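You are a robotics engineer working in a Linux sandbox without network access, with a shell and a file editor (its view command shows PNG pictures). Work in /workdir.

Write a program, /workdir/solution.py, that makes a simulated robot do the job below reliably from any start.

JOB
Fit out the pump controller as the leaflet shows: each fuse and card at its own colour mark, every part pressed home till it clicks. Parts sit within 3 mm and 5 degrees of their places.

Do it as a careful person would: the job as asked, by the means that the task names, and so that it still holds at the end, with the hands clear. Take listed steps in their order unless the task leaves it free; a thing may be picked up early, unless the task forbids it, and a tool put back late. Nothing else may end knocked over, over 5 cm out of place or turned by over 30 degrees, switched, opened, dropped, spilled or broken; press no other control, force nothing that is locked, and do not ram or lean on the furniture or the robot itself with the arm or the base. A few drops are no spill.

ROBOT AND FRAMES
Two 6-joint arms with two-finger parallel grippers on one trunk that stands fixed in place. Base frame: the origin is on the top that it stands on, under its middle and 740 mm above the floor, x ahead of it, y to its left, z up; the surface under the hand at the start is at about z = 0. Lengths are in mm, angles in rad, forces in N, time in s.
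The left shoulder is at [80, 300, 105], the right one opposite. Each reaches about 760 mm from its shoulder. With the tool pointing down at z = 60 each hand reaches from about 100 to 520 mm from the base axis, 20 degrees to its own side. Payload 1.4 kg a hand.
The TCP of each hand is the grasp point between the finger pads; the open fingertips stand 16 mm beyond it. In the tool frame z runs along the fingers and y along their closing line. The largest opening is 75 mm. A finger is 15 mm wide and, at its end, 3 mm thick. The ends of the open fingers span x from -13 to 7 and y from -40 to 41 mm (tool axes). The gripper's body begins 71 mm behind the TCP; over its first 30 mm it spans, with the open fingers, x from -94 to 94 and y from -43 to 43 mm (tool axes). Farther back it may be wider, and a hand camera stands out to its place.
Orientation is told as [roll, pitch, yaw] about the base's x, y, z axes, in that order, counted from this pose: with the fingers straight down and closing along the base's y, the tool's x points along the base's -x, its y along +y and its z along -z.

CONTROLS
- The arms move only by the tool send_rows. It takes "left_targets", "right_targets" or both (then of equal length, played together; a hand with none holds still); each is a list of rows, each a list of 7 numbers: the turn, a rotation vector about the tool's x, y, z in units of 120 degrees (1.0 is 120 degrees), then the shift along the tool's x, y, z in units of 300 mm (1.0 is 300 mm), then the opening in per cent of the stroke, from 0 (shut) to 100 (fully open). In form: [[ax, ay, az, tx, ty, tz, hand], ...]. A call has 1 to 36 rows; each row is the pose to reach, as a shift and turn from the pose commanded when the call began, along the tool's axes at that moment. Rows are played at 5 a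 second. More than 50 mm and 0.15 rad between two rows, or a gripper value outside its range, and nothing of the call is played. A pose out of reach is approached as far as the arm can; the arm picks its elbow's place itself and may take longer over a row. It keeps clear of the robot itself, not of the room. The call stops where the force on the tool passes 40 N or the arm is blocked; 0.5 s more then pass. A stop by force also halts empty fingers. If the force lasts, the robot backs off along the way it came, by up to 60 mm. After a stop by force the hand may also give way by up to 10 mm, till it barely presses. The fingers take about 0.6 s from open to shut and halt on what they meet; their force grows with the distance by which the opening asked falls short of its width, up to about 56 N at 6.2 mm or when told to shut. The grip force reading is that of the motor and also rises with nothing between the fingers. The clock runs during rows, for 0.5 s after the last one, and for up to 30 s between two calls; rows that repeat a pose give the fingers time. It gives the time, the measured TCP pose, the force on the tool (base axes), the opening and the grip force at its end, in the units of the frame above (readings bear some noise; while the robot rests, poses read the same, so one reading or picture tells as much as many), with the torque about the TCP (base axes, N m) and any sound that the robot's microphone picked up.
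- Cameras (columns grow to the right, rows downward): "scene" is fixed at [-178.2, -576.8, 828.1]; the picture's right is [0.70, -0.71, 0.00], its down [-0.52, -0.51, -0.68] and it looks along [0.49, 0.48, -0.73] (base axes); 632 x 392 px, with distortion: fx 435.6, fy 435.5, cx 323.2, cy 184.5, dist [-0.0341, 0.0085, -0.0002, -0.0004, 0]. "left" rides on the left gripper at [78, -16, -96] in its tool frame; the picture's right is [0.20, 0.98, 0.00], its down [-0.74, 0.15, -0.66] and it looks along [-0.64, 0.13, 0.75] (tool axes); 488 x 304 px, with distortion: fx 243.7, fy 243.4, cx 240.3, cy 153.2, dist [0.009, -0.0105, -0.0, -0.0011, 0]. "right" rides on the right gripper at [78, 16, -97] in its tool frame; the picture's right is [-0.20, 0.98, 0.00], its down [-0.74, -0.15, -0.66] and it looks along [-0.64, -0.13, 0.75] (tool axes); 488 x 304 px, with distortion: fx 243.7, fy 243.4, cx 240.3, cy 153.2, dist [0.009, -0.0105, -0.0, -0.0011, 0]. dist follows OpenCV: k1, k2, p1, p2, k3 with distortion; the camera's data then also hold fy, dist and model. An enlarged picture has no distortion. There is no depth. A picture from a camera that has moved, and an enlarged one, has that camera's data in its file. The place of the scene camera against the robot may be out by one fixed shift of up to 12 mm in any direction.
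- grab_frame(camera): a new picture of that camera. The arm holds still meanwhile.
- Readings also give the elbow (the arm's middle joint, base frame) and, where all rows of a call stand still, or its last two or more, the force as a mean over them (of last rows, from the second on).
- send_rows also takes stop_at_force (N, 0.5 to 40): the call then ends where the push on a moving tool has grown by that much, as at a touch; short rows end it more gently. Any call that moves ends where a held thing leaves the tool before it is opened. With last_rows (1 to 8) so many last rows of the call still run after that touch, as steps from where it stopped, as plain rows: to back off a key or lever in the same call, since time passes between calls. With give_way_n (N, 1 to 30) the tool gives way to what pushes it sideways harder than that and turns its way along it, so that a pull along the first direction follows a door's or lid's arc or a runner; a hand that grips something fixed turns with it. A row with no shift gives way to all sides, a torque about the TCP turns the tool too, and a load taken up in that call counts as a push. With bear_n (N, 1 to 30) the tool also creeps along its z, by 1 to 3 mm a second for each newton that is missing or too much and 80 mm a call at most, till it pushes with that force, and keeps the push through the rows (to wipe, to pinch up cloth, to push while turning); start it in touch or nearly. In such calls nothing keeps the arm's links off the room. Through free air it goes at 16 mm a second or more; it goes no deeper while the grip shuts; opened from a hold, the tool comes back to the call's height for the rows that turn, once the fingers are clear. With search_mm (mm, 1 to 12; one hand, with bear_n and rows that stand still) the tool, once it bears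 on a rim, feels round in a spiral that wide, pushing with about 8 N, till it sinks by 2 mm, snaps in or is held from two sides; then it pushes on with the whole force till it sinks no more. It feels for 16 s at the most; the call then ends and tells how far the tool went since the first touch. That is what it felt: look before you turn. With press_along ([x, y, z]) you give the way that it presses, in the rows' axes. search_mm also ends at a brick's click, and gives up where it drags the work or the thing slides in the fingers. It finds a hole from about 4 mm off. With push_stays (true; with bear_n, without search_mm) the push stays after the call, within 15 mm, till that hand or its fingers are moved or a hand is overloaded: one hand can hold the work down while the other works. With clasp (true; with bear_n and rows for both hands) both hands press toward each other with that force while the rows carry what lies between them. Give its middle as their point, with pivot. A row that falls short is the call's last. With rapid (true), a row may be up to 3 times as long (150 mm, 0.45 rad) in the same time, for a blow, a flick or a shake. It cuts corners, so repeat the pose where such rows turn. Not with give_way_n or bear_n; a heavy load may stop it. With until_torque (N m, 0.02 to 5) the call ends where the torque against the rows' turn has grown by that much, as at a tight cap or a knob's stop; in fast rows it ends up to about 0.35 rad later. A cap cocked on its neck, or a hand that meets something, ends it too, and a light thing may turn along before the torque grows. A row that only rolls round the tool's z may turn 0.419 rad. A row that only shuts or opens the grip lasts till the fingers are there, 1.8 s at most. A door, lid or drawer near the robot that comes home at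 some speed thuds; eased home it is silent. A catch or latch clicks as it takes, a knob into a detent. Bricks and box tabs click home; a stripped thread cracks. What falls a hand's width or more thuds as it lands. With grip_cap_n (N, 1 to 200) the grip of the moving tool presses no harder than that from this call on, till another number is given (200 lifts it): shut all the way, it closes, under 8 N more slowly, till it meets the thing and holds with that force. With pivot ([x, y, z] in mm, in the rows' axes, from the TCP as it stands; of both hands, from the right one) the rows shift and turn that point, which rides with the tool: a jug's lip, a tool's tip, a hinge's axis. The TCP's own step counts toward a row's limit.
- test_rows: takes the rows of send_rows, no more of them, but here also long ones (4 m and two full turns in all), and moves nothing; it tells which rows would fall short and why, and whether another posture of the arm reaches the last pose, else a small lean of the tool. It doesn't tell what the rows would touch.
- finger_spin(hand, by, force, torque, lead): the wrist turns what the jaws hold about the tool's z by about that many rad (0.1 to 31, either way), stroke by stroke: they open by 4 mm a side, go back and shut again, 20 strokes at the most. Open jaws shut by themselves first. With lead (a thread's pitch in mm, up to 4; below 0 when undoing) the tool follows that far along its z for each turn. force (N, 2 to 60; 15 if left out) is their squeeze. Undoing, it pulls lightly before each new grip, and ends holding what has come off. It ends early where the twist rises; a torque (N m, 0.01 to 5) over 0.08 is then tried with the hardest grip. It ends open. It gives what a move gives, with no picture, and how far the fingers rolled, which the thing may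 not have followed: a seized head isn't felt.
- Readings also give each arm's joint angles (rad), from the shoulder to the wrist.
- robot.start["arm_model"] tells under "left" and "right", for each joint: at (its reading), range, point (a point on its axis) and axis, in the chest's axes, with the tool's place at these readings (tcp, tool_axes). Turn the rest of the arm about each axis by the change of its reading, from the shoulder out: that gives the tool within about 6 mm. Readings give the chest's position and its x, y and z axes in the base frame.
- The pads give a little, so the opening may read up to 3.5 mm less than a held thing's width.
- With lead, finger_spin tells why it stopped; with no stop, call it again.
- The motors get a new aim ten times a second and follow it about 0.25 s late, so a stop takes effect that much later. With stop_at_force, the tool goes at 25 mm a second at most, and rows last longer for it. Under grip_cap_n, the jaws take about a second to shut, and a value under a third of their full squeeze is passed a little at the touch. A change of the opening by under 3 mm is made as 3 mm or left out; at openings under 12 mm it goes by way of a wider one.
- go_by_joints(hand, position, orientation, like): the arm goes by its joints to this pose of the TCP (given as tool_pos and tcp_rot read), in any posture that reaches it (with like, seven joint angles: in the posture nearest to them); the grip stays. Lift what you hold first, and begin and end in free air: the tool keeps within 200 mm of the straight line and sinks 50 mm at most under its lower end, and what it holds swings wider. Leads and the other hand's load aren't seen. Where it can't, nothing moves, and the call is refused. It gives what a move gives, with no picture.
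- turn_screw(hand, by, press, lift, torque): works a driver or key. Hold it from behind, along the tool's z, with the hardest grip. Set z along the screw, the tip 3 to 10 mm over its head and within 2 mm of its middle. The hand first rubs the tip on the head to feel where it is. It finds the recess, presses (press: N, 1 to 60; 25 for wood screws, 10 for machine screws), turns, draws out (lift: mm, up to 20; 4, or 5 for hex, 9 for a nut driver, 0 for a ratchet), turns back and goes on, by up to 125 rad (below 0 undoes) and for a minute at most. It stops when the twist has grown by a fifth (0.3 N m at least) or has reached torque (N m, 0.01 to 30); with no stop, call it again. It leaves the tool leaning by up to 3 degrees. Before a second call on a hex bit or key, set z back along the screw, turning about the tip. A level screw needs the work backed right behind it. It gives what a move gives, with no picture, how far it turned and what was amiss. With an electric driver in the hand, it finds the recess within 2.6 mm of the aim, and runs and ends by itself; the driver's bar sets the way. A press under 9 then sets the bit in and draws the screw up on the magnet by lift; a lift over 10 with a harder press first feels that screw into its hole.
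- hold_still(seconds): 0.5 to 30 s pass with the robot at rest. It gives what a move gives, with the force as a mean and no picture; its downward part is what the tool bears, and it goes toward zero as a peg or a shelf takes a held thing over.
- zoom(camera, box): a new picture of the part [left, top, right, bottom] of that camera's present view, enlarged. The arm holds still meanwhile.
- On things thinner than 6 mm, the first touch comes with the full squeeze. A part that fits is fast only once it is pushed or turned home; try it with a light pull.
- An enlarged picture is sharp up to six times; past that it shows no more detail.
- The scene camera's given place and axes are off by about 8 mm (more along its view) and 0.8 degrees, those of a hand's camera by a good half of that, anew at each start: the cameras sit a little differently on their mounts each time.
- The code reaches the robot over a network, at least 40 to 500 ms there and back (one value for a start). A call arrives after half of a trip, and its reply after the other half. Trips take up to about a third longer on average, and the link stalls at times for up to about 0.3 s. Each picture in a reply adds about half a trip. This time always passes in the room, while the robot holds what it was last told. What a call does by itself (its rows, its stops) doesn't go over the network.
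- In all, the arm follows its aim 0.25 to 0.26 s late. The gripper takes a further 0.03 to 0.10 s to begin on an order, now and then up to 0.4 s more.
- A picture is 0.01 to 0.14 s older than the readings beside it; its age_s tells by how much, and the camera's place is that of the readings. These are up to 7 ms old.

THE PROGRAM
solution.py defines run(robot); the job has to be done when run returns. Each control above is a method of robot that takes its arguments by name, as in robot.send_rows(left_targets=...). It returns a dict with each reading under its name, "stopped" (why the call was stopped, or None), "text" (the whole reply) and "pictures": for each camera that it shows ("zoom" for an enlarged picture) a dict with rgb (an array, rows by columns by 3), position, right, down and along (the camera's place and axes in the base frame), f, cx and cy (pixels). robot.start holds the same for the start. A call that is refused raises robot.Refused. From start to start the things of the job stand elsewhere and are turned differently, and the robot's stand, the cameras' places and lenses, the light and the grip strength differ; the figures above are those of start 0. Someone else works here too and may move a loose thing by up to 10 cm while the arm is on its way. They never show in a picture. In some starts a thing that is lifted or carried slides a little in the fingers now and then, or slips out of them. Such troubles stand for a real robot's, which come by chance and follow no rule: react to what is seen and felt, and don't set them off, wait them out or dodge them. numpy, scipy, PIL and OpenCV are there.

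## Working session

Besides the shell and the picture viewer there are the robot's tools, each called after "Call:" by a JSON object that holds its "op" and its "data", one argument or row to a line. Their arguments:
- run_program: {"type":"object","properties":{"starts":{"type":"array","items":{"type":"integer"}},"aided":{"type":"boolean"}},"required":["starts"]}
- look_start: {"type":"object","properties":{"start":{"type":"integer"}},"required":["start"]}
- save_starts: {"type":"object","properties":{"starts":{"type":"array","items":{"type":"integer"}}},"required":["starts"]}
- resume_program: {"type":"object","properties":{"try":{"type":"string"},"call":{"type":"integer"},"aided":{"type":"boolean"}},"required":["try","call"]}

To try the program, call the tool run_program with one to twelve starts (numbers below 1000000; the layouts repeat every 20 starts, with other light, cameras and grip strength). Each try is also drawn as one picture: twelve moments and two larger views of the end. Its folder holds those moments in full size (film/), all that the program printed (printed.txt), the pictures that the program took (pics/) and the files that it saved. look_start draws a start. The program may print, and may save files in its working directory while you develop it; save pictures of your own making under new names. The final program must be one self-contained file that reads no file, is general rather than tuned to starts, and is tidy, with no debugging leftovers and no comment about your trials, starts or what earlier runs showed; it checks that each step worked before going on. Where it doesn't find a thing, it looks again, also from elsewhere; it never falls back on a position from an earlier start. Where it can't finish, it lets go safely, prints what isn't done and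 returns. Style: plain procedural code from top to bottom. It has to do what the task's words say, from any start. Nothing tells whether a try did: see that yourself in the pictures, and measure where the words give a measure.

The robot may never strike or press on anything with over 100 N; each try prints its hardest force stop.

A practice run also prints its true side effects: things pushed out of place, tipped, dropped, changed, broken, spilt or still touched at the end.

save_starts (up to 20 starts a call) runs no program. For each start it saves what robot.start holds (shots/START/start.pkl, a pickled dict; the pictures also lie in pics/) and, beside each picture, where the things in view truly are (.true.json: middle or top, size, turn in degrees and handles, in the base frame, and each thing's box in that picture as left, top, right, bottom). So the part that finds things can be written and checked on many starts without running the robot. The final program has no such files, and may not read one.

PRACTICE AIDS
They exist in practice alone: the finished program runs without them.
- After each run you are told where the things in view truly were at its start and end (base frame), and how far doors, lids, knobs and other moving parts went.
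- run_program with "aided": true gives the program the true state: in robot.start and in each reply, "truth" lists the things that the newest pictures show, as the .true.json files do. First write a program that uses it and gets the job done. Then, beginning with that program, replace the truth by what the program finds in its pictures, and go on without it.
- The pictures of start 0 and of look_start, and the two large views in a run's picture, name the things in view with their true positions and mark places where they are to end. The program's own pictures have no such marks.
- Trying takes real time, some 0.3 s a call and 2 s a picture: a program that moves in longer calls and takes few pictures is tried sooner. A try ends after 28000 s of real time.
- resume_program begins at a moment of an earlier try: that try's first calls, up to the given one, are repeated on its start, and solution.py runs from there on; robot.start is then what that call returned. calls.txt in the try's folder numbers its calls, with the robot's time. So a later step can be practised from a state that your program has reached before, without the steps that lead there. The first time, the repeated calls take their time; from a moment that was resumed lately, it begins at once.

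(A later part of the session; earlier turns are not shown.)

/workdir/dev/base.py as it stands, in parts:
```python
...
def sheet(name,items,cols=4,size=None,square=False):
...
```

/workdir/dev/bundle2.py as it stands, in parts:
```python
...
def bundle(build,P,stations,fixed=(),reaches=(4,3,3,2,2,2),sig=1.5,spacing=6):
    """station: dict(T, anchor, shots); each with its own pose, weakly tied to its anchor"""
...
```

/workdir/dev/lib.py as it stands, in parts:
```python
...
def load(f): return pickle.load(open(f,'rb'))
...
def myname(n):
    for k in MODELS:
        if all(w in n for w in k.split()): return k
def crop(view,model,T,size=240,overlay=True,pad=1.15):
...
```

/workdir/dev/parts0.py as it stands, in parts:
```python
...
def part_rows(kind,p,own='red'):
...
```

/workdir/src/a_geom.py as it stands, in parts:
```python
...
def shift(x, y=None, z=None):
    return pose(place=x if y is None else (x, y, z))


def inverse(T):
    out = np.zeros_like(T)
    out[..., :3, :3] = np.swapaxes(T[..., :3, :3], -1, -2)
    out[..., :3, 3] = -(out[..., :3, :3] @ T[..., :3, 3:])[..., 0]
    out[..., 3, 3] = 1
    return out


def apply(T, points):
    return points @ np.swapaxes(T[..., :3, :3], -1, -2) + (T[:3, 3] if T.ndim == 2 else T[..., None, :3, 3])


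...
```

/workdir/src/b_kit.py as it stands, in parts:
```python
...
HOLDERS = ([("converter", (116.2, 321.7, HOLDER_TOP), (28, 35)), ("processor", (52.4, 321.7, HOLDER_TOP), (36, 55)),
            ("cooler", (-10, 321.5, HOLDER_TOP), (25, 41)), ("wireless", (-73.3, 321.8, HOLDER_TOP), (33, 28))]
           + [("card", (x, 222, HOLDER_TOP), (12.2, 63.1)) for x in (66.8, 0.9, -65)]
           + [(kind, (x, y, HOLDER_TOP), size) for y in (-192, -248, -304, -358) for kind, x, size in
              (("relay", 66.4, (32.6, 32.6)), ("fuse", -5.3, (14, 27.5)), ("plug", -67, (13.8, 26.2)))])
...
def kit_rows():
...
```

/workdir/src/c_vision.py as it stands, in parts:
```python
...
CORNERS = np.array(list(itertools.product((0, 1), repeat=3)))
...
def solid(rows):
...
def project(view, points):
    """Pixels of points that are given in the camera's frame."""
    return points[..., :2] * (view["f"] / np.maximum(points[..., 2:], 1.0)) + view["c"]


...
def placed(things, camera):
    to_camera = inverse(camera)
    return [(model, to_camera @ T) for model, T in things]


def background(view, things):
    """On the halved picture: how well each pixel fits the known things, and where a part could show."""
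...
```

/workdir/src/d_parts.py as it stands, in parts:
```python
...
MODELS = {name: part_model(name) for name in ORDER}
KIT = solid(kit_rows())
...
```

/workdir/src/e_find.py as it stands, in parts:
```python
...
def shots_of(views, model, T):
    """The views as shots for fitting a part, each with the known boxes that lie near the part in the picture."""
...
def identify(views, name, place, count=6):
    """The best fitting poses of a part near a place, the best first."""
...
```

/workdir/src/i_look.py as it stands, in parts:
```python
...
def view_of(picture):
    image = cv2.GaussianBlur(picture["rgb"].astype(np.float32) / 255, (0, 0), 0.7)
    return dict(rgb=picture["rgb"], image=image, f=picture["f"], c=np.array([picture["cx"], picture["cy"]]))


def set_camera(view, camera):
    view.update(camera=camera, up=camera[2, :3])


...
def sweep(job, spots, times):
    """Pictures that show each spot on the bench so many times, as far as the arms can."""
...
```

View /workdir/v/a.png

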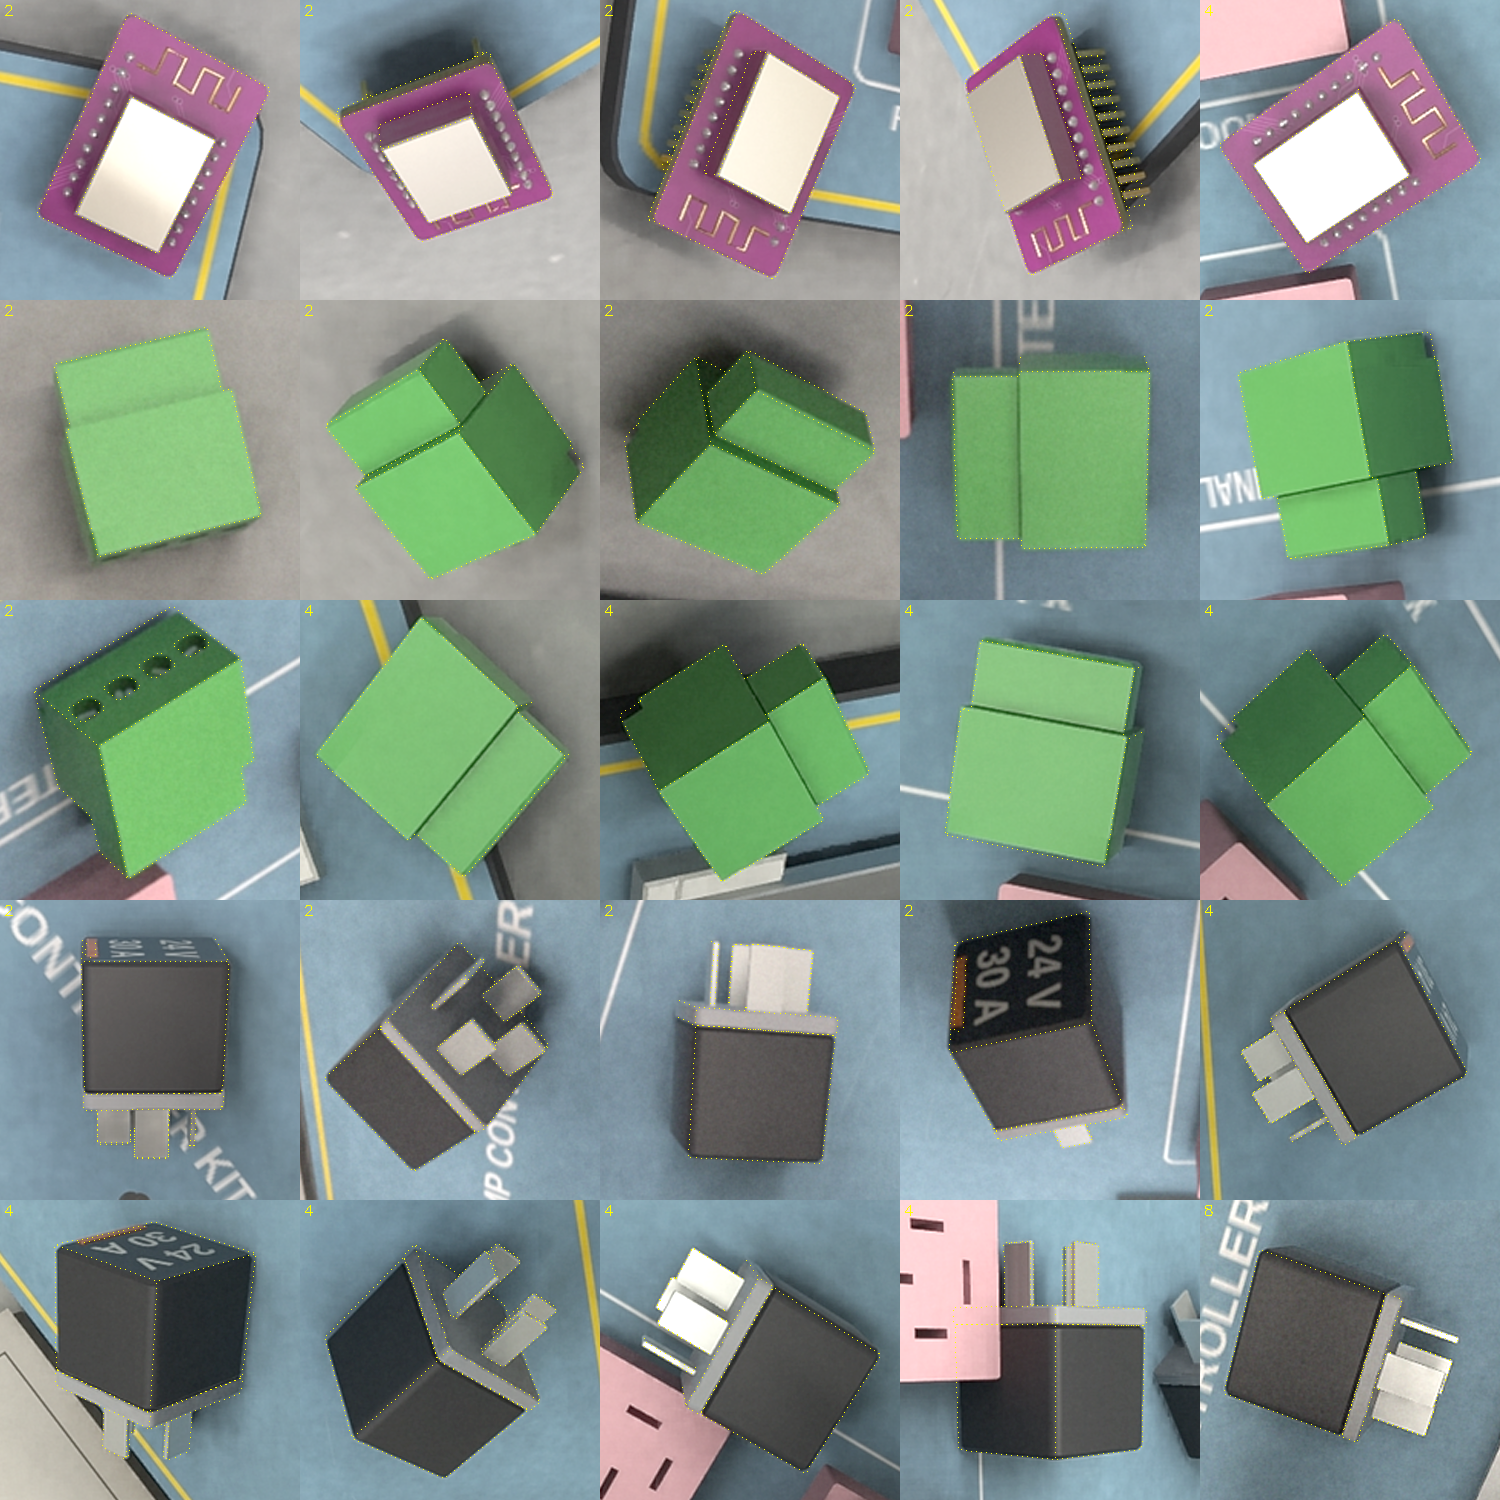

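```bash
cd /workdir/dev && cat kitfit3.py | head -60; cat > t.py <<'EOF'
exec(open("lib.py").read())
import json
YM={0:-50,1:50,2:150,3:-50,7:-50,8:-50,12:-50,16:-50,17:-50,27:-50,4:-250,14:-250,5:0,10:0,6:50,13:50,9:-100,11:-100,18:-150}
for s in sorted(YM):
    seen={}
    for f in glob.glob(f'/workdir/shots/{s}/pics/*.true.json'):
        j=json.load(open(f))
        for t in j if isinstance(j,list) else j['things']:
            if 'centre' in t: seen[t['name'],tuple(t['centre'])]=t
    for (n,c),t in seen.items():
        P=np.array(c)-(330,YM[s],0)
        for k,top,_ in HOLDERS:
            if k in n and np.linalg.norm((P-top)[:2])<4: print(s,n,P,top,{a:b for a,b in t.items() if a not in('name','centre','box','size')})
EOF
python t.py
```

```text
from bundle import *
Pb=pickle.load(open('board.pkl','rb'));Pm=pickle.load(open('mat.pkl','rb')); L={r:logs(r) for r in('005','006','007')}
Pm.update(bz=0,fl=5.8,matz=0,hz=17.8)
def lift(R,z): return [(c,np.add(a,(0,0,z)),np.add(b,(0,0,z))) for c,a,b in R]
P={**Pm,**Pb}
def both(p): return mat(p)+board(p)
S=[]
for l,s,Tm,Tb in pickle.load(open('kitfit2.pkl','rb')):
    if l:
        log=L[l['run']][l['s']]['log']; shots=[mkview(log[l['i']]['r']['pictures']['zoom'],YM[l['s']])]
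        if log[l['i']-1]['tag'].startswith('near'): shots.append(mkview(log[l['i']-1]['r']['pictures']['zoom'],YM[l['s']]))
    else: shots=[mkview(e['r']['pictures']['zoom'],YM[s]) for e in L['007'][s]['log'] if e['tag']=='tile']
    S.append(dict(T=Tb if s or l['run']=='005' else Tm,shots=[(v,np.eye(4),[]) for v in shots],l=l,s=s))
del L
P.update(iz=21.2,jz=21.2,pl0=8)
P=bundle(both,P,S,('pitch','y0','pp','pl0','pct','khx','matz','bz','fx'),(4,3,3,2,2,2,2,2),sig=1.0)
pickle.dump((P,[(s['l'],s['s'],s['T'],s['sup']) for s in S]),open('kitfit3.pkl','wb'))
print([round(s['sup'],2) for s in S])
0 cube relay [  65. -358.   29.] (66.4, -358, 17.7) {'yaw': -90.0, 'tilt': 0, 'foot_top_z': [10.0, 47.0]}
1 red blade fuse [  -5. -304.   20.] (-5.3, -304, 17.7) {'yaw': -90.0, 'tilt': 0, 'foot_top_z': [10.0, 29.0]}
1 cube relay [  65. -248.   29.] (66.4, -248, 17.7) {'yaw': -90.0, 'tilt': 0, 'foot_top_z': [10.0, 47.0]}
1 cube relay [  65. -358.   29.] (66.4, -358, 17.7) {'yaw': -90.0, 'tilt': 0, 'foot_top_z': [10.0, 47.0]}
3 cube relay [  65. -358.   29.] (66.4, -358, 17.7) {'yaw': -90.0, 'tilt': 0, 'foot_top_z': [10.0, 47.0]}
4 cube relay [  65. -304.   29.] (66.4, -304, 17.7) {'yaw': -90.0, 'tilt': 0, 'foot_top_z': [10.0, 47.0]}
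5 cube relay [  65. -358.   29.] (66.4, -358, 17.7) {'yaw': -90.0, 'tilt': 0, 'foot_top_z': [10.0, 47.0]}
5 red output card [  1. 222.  32.] (0.9, 222, 17.7) {'yaw': -90.0, 'tilt': 0, 'foot_top_z': [10.0, 54.0]}
6 red output card [  1. 222.  32.] (0.9, 222, 17.7) {'yaw': -90.0, 'tilt': 0, 'foot_top_z': [10.0, 54.0]}
7 yellow blade fuse [  -5. -192.   20.] (-5.3, -192, 17.7) {'yaw': -90.0, 'tilt': 0, 'foot_top_z': [10.0, 29.0]}
7 red output card [  1. 222.  32.] (0.9, 222, 17.7) {'yaw': -90.0, 'tilt': 0, 'foot_top_z': [10.0, 54.0]}
8 finned cooler [ -9. 322.  20.] (-10, 321.5, 17.7) {'yaw': -90.0, 'tilt': 0, 'foot_top_z': [9.0, 30.0]}
8 cube relay [  65. -248.   29.] (66.4, -248, 17.7) {'yaw': -90.0, 'tilt': 0, 'foot_top_z': [10.0, 47.0]}
9 yellow blade fuse [  -5. -192.   20.] (-5.3, -192, 17.7) {'yaw': -90.0, 'tilt': 0, 'foot_top_z': [10.0, 29.0]}
9 cube relay [  65. -248.   29.] (66.4, -248, 17.7) {'yaw': -90.0, 'tilt': 0, 'foot_top_z': [10.0, 47.0]}
10 cube relay [  65. -248.   29.] (66.4, -248, 17.7) {'yaw': -90.0, 'tilt': 0, 'foot_top_z': [10.0, 47.0]}
11 cube relay [  65. -358.   29.] (66.4, -358, 17.7) {'yaw': -90.0, 'tilt': 0, 'foot_top_z': [10.0, 47.0]}
12 cube relay [  65. -358.   29.] (66.4, -358, 17.7) {'yaw': -90.0, 'tilt': 0, 'foot_top_z': [10.0, 47.0]}
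14 yellow blade fuse [  -5. -192.   20.] (-5.3, -192, 17.7) {'yaw': -90.0, 'tilt': 0, 'foot_top_z': [10.0, 29.0]}
14 cube relay [  65. -304.   29.] (66.4, -304, 17.7) {'yaw': -90.0, 'tilt': 0, 'foot_top_z': [10.0, 47.0]}
16 cube relay [  65. -358.   29.] (66.4, -358, 17.7) {'yaw': -90.0, 'tilt': 0, 'foot_top_z': [10.0, 47.0]}
17 yellow blade fuse [  -5. -192.   20.] (-5.3, -192, 17.7) {'yaw': -90.0, 'tilt': 0, 'foot_top_z': [10.0, 29.0]}
17 green blade fuse [  -5. -248.   20.] (-5.3, -248, 17.7) {'yaw': -90.0, 'tilt': 0, 'foot_top_z': [10.0, 29.0]}
17 cube relay [  65. -248.   29.] (66.4, -248, 17.7) {'yaw': -90.0, 'tilt': 0, 'foot_top_z': [10.0, 47.0]}
18 yellow blade fuse [  -5. -192.   20.] (-5.3, -192, 17.7) {'yaw': -90.0, 'tilt': 0, 'foot_top_z': [10.0, 29.0]}
18 cube relay [  65. -248.   29.] (66.4, -248, 17.7) {'yaw': -90.0, 'tilt': 0, 'foot_top_z': [10.0, 47.0]}
18 cube relay [  65. -358.   29.] (66.4, -358, 17.7) {'yaw': -90.0, 'tilt': 0, 'foot_top_z': [10.0, 47.0]}
27 red output card [  1. 222.  32.] (0.9, 222, 17.7) {'yaw': -90.0, 'tilt': 0, 'foot_top_z': [10.0, 54.0]}
```

```bash
cd /workdir/dev && cat > kitfit4.py <<'EOF'
__name__='x'; exec(open("bundle2.py").read())
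H0=list(HOLDERS); S0=list(SOCKETS)
kinds=['converter','processor','cooler','wireless','card','relay','fuse','plug']
P={}
for k,z in zip(kinds,(17.7,18.7,15.5,18.7,17.7,20.7,16.5,17.7)):
    h=[x for x in H0 if x[0]==k][0]; P.update({k+'_z':z,k+'_dx':-1.3 if k=='relay' else 0.,k+'_dy':0.,k+'_sx':h[2][0],k+'_sy':h[2][1]})
    if k!='cooler':
        h=[x for x in S0 if x[0]==k][0]; P.update({'S'+k+'_z':h[1][2]*1.,'S'+k+'_sx':h[2][0]*1.,'S'+k+'_sy':h[2][1]*1.,'S'+k+'_dx':0.,'S'+k+'_dy':0.})
P['hp']=0.; P['cp']=0.
def build(p):
    global HOLDERS,SOCKETS
    HOLDERS=[(k,(t[0]+p[k+'_dx']+(p['cp']*t[0]/66 if k=='card' else 0),t[1]+p[k+'_dy']+(p['hp']*(t[1]+275)/83 if t[1]<0 else 0),p[k+'_z']),(p[k+'_sx'],p[k+'_sy'])) for k,t,s in H0]
    SOCKETS=[(k,(t[0]+p['S'+k+'_dx'],t[1]+p['S'+k+'_dy'],p['S'+k+'_z']),(p['S'+k+'_sx'],p['S'+k+'_sy'])) for k,t,s in S0]
    return kit_rows()
sts=[]
def add(v,robot):
    v=dict(v,image=cv2.GaussianBlur(v['rgb'].astype(np.float32)/255,(0,0),0.7).astype(np.float32))
    sts.append(dict(T=np.eye(4),anchor=np.eye(4),shot=(v,v['camera'],placed([(dict(m,corners=m['lo'][:,None]+CORNERS*(m['hi']-m['lo'])[:,None]),T) for m,T in robot],v['camera']))))
for s in (2,4,8,12):
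    for v in load(f'../runs/010_start{s}/sweep.pk')+[c[2] for c in load(f'../runs/010_start{s}/close.pk')][::2]:
        if v['fixed']: add(v,v['robot'])
for o in load('stations.pkl'):
    for pic in o['pics']:
        v=view_of(pic); set_camera(v,o['C']); del v['image']
        if o['run']!='008': add(v,[o['hand']])
print(len(sts))
P=bundle(build,P,sts,(),(3,2,2,2),1.0,9)
pickle.dump(P,open('kit4.pkl','wb'))
EOF
time python kitfit4.py | tr ' ' '\n' | paste -sd' ' | fold -w 200
```

```text
291 sup 0.506 converter_z=16.94 converter_dx=0.27 converter_dy=0.22 converter_sx=28.15 converter_sy=35.13 Sconverter_z=29.94 Sconverter_sx=24.98 Sconverter_sy=32.03 Sconverter_dx=-0.07 Sconverter_dy=-
0.02 processor_z=16.96 processor_dx=0.21 processor_dy=0.19 processor_sx=36.12 processor_sy=55.11 Sprocessor_z=29.94 Sprocessor_sx=32.82 Sprocessor_sy=51.97 Sprocessor_dx=-0.06 Sprocessor_dy=-0.08 cool
er_z=14.92 cooler_dx=0.71 cooler_dy=0.39 cooler_sx=25.09 cooler_sy=41.10 wireless_z=16.90 wireless_dx=0.10 wireless_dy=0.08 wireless_sx=33.07 wireless_sy=28.15 Swireless_z=29.93 Swireless_sx=29.92 Swi
reless_sy=24.89 Swireless_dx=-0.02 Swireless_dy=-0.03 card_z=17.83 card_dx=-0.10 card_dy=-0.09 card_sx=12.23 card_sy=63.19 Scard_z=31.04 Scard_sx=9.00 Scard_sy=59.69 Scard_dx=-0.12 Scard_dy=-0.01 rela
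y_z=20.79 relay_dx=-1.68 relay_dy=0.22 relay_sx=32.23 relay_sy=32.24 Srelay_z=34.14 Srelay_sx=29.26 Srelay_sy=29.37 Srelay_dx=-0.13 Srelay_dy=0.04 fuse_z=16.83 fuse_dx=0.07 fuse_dy=0.21 fuse_sx=14.12 
fuse_sy=27.12 Sfuse_z=30.06 Sfuse_sx=11.07 Sfuse_sy=23.89 Sfuse_dx=-0.14 Sfuse_dy=0.01 plug_z=17.90 plug_dx=-0.14 plug_dy=0.18 plug_sx=13.78 plug_sy=26.14 Splug_z=31.15 Splug_sx=10.88 Splug_sy=23.15 S
plug_dx=-0.07 Splug_dy=0.03 hp=-0.04 cp=0.03
real	0m9.425s
user	0m8.658s
sys	0m0.744s
```

```bash
cd /workdir/dev && cat > t.py <<'EOF'
exec(open("lib.py").read())
import json
YM={0:-50,1:50,2:150,3:-50,7:-50,8:-50,12:-50,16:-50,17:-50,27:-50,4:-250,14:-250,5:0,10:0,6:50,13:50,9:-100,11:-100,18:-150}
for s in sorted(YM):
    seen={}
    for f in glob.glob(f'/workdir/shots/{s}/pics/*.true.json'):
        j=json.load(open(f))
        for t in j if isinstance(j,list) else j['things']:
            if 'centre' in t: seen[t['name'],tuple(t['centre'])]=t
    print(s,[(n[:4],t['tilt'],t['foot_top_z']) for (n,c),t in seen.items() if ('module' in n or 'cooler' in n) and t['tilt']>10])
items=[]
for o in load('stations.pkl'):
    for t in o['truth']:
        if ('wireless' in t['name'] or 'processor' in t['name']) and t['tilt']>20:
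            for pic in o['pics']:
                v=view_of(pic); set_camera(v,o['C']); P=np.array(t['centre'])-(330,YM[o['s']],0); c=apply(inverse(o['C']),P); u=project(v,c); sc=v['f']/c[2]
                if 0<u[0]<v['rgb'].shape[1] and 0<u[1]<v['rgb'].shape[0]: items.append((sc,(f"{o['s']} {t['tilt']}",crop(v,MODELS[myname(t['name'])],shift(P),300,False))))
items.sort(key=lambda x:-x[0]); print([round(x[0],1) for x in items])
if items: sheet('../v/a.png',[x[1] for x in items[:5]],5)
EOF
python t.py
```

```text
0 []
1 []
2 []
3 [('finn', 90, [8.0, 30.0])]
4 []
5 [('finn', 15, [-1.0, 29.0])]
6 [('conv', 90, [8.0, 33.0]), ('finn', 90, [0.0, 22.0])]
7 []
8 [('wire', 25, [-1.0, 24.0])]
9 [('proc', 17, [-1.0, 26.0]), ('finn', 30, [-5.0, 24.0])]
10 []
11 [('conv', 90, [0.0, 25.0]), ('proc', 19, [-2.0, 33.0]), ('finn', 25, [-4.0, 32.0])]
12 [('finn', 90, [0.0, 22.0])]
13 [('finn', 14, [0.0, 30.0])]
14 []
16 [('wire', 25, [-1.0, 24.0]), ('finn', 30, [-5.0, 24.0])]
17 [('conv', 180, [0.0, 20.0])]
18 []
27 []
[]
```

```bash
cd /workdir/dev && cat > t.py <<'EOF'
__name__='x'; exec(open("bundle2.py").read())
YM={1:50,3:-50,7:-50,17:-50,27:-50}
sts=[]
for o in load('stations.pkl'):
    for t in o['truth']:
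        if 'fuse' in t['name']:
            for pic in o['pics']:
                v=view_of(pic); set_camera(v,o['C']); P=np.array(t['centre'])-(330,YM[o['s']],0); c=apply(inverse(o['C']),P); u=project(v,c); sc=v['f']/c[2]
                if sc>3 and 60<u[0]<v['rgb'].shape[1]-60 and 60<u[1]<v['rgb'].shape[0]-60:
                    v['image']/=o['g']; v['things']=[(KIT,np.eye(4)),o['hand']]; background(v,v['things']); n=myname(t['name'])
                    f=identify([v],n,P,8)[0]; print(o['s'],n,'%.1f %.2f %.2f'%(sc,f['colour'],f['support']),t['tilt'])
                    if f['support']>.3: sts.append(dict(T=f['T'],anchor=f['T'],shot=shots_of([v],MODELS[n],f['T'])[0],s=o['s']))
P=bundle(lambda p:part_rows('fuse',p,'red'),PP['fuse'],sts,('lc',)); M=solid(part_rows('fuse',P,'red'))
sheet('../v/a.png',[(st['s'],crop(st['shot'][0],M,st['T'],300)) for st in sts[:15]],5)
EOF
python t.py
```

```text
1 yellow fuse 6.3 2.33 0.66 90
1 yellow fuse 6.3 2.39 0.65 90
1 blue fuse 4.8 0.00 0.00 90
1 green fuse 4.6 2.11 0.55 90
1 green fuse 4.6 2.21 0.54 90
17 red fuse 7.6 2.50 0.56 90
17 yellow fuse 8.1 1.63 0.67 0
17 yellow fuse 7.8 1.60 0.66 0
17 green fuse 7.9 1.41 0.57 0
3 yellow fuse 8.0 2.74 0.64 90
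3 yellow fuse 7.8 2.66 0.58 90
3 blue fuse 7.8 1.74 0.52 111
3 blue fuse 7.6 1.91 0.52 111
3 green fuse 8.0 2.31 0.57 90
3 green fuse 7.8 2.27 0.60 90
7 red fuse 7.9 2.39 0.60 90
7 red fuse 7.8 2.35 0.60 90
7 yellow fuse 8.3 1.53 0.55 0
7 green fuse 7.4 2.16 0.54 90
7 blue fuse 7.7 2.64 0.56 90
7 blue fuse 7.9 2.54 0.60 90
7 green fuse 7.9 2.37 0.55 90
7 green fuse 7.7 2.33 0.64 90
sup 0.515 bx=4.26 by=18.16 bz=9.37 hx=5.05 hy=18.97 hz=11.87 lx=0.23 ly=5.36 lz=7.24
```

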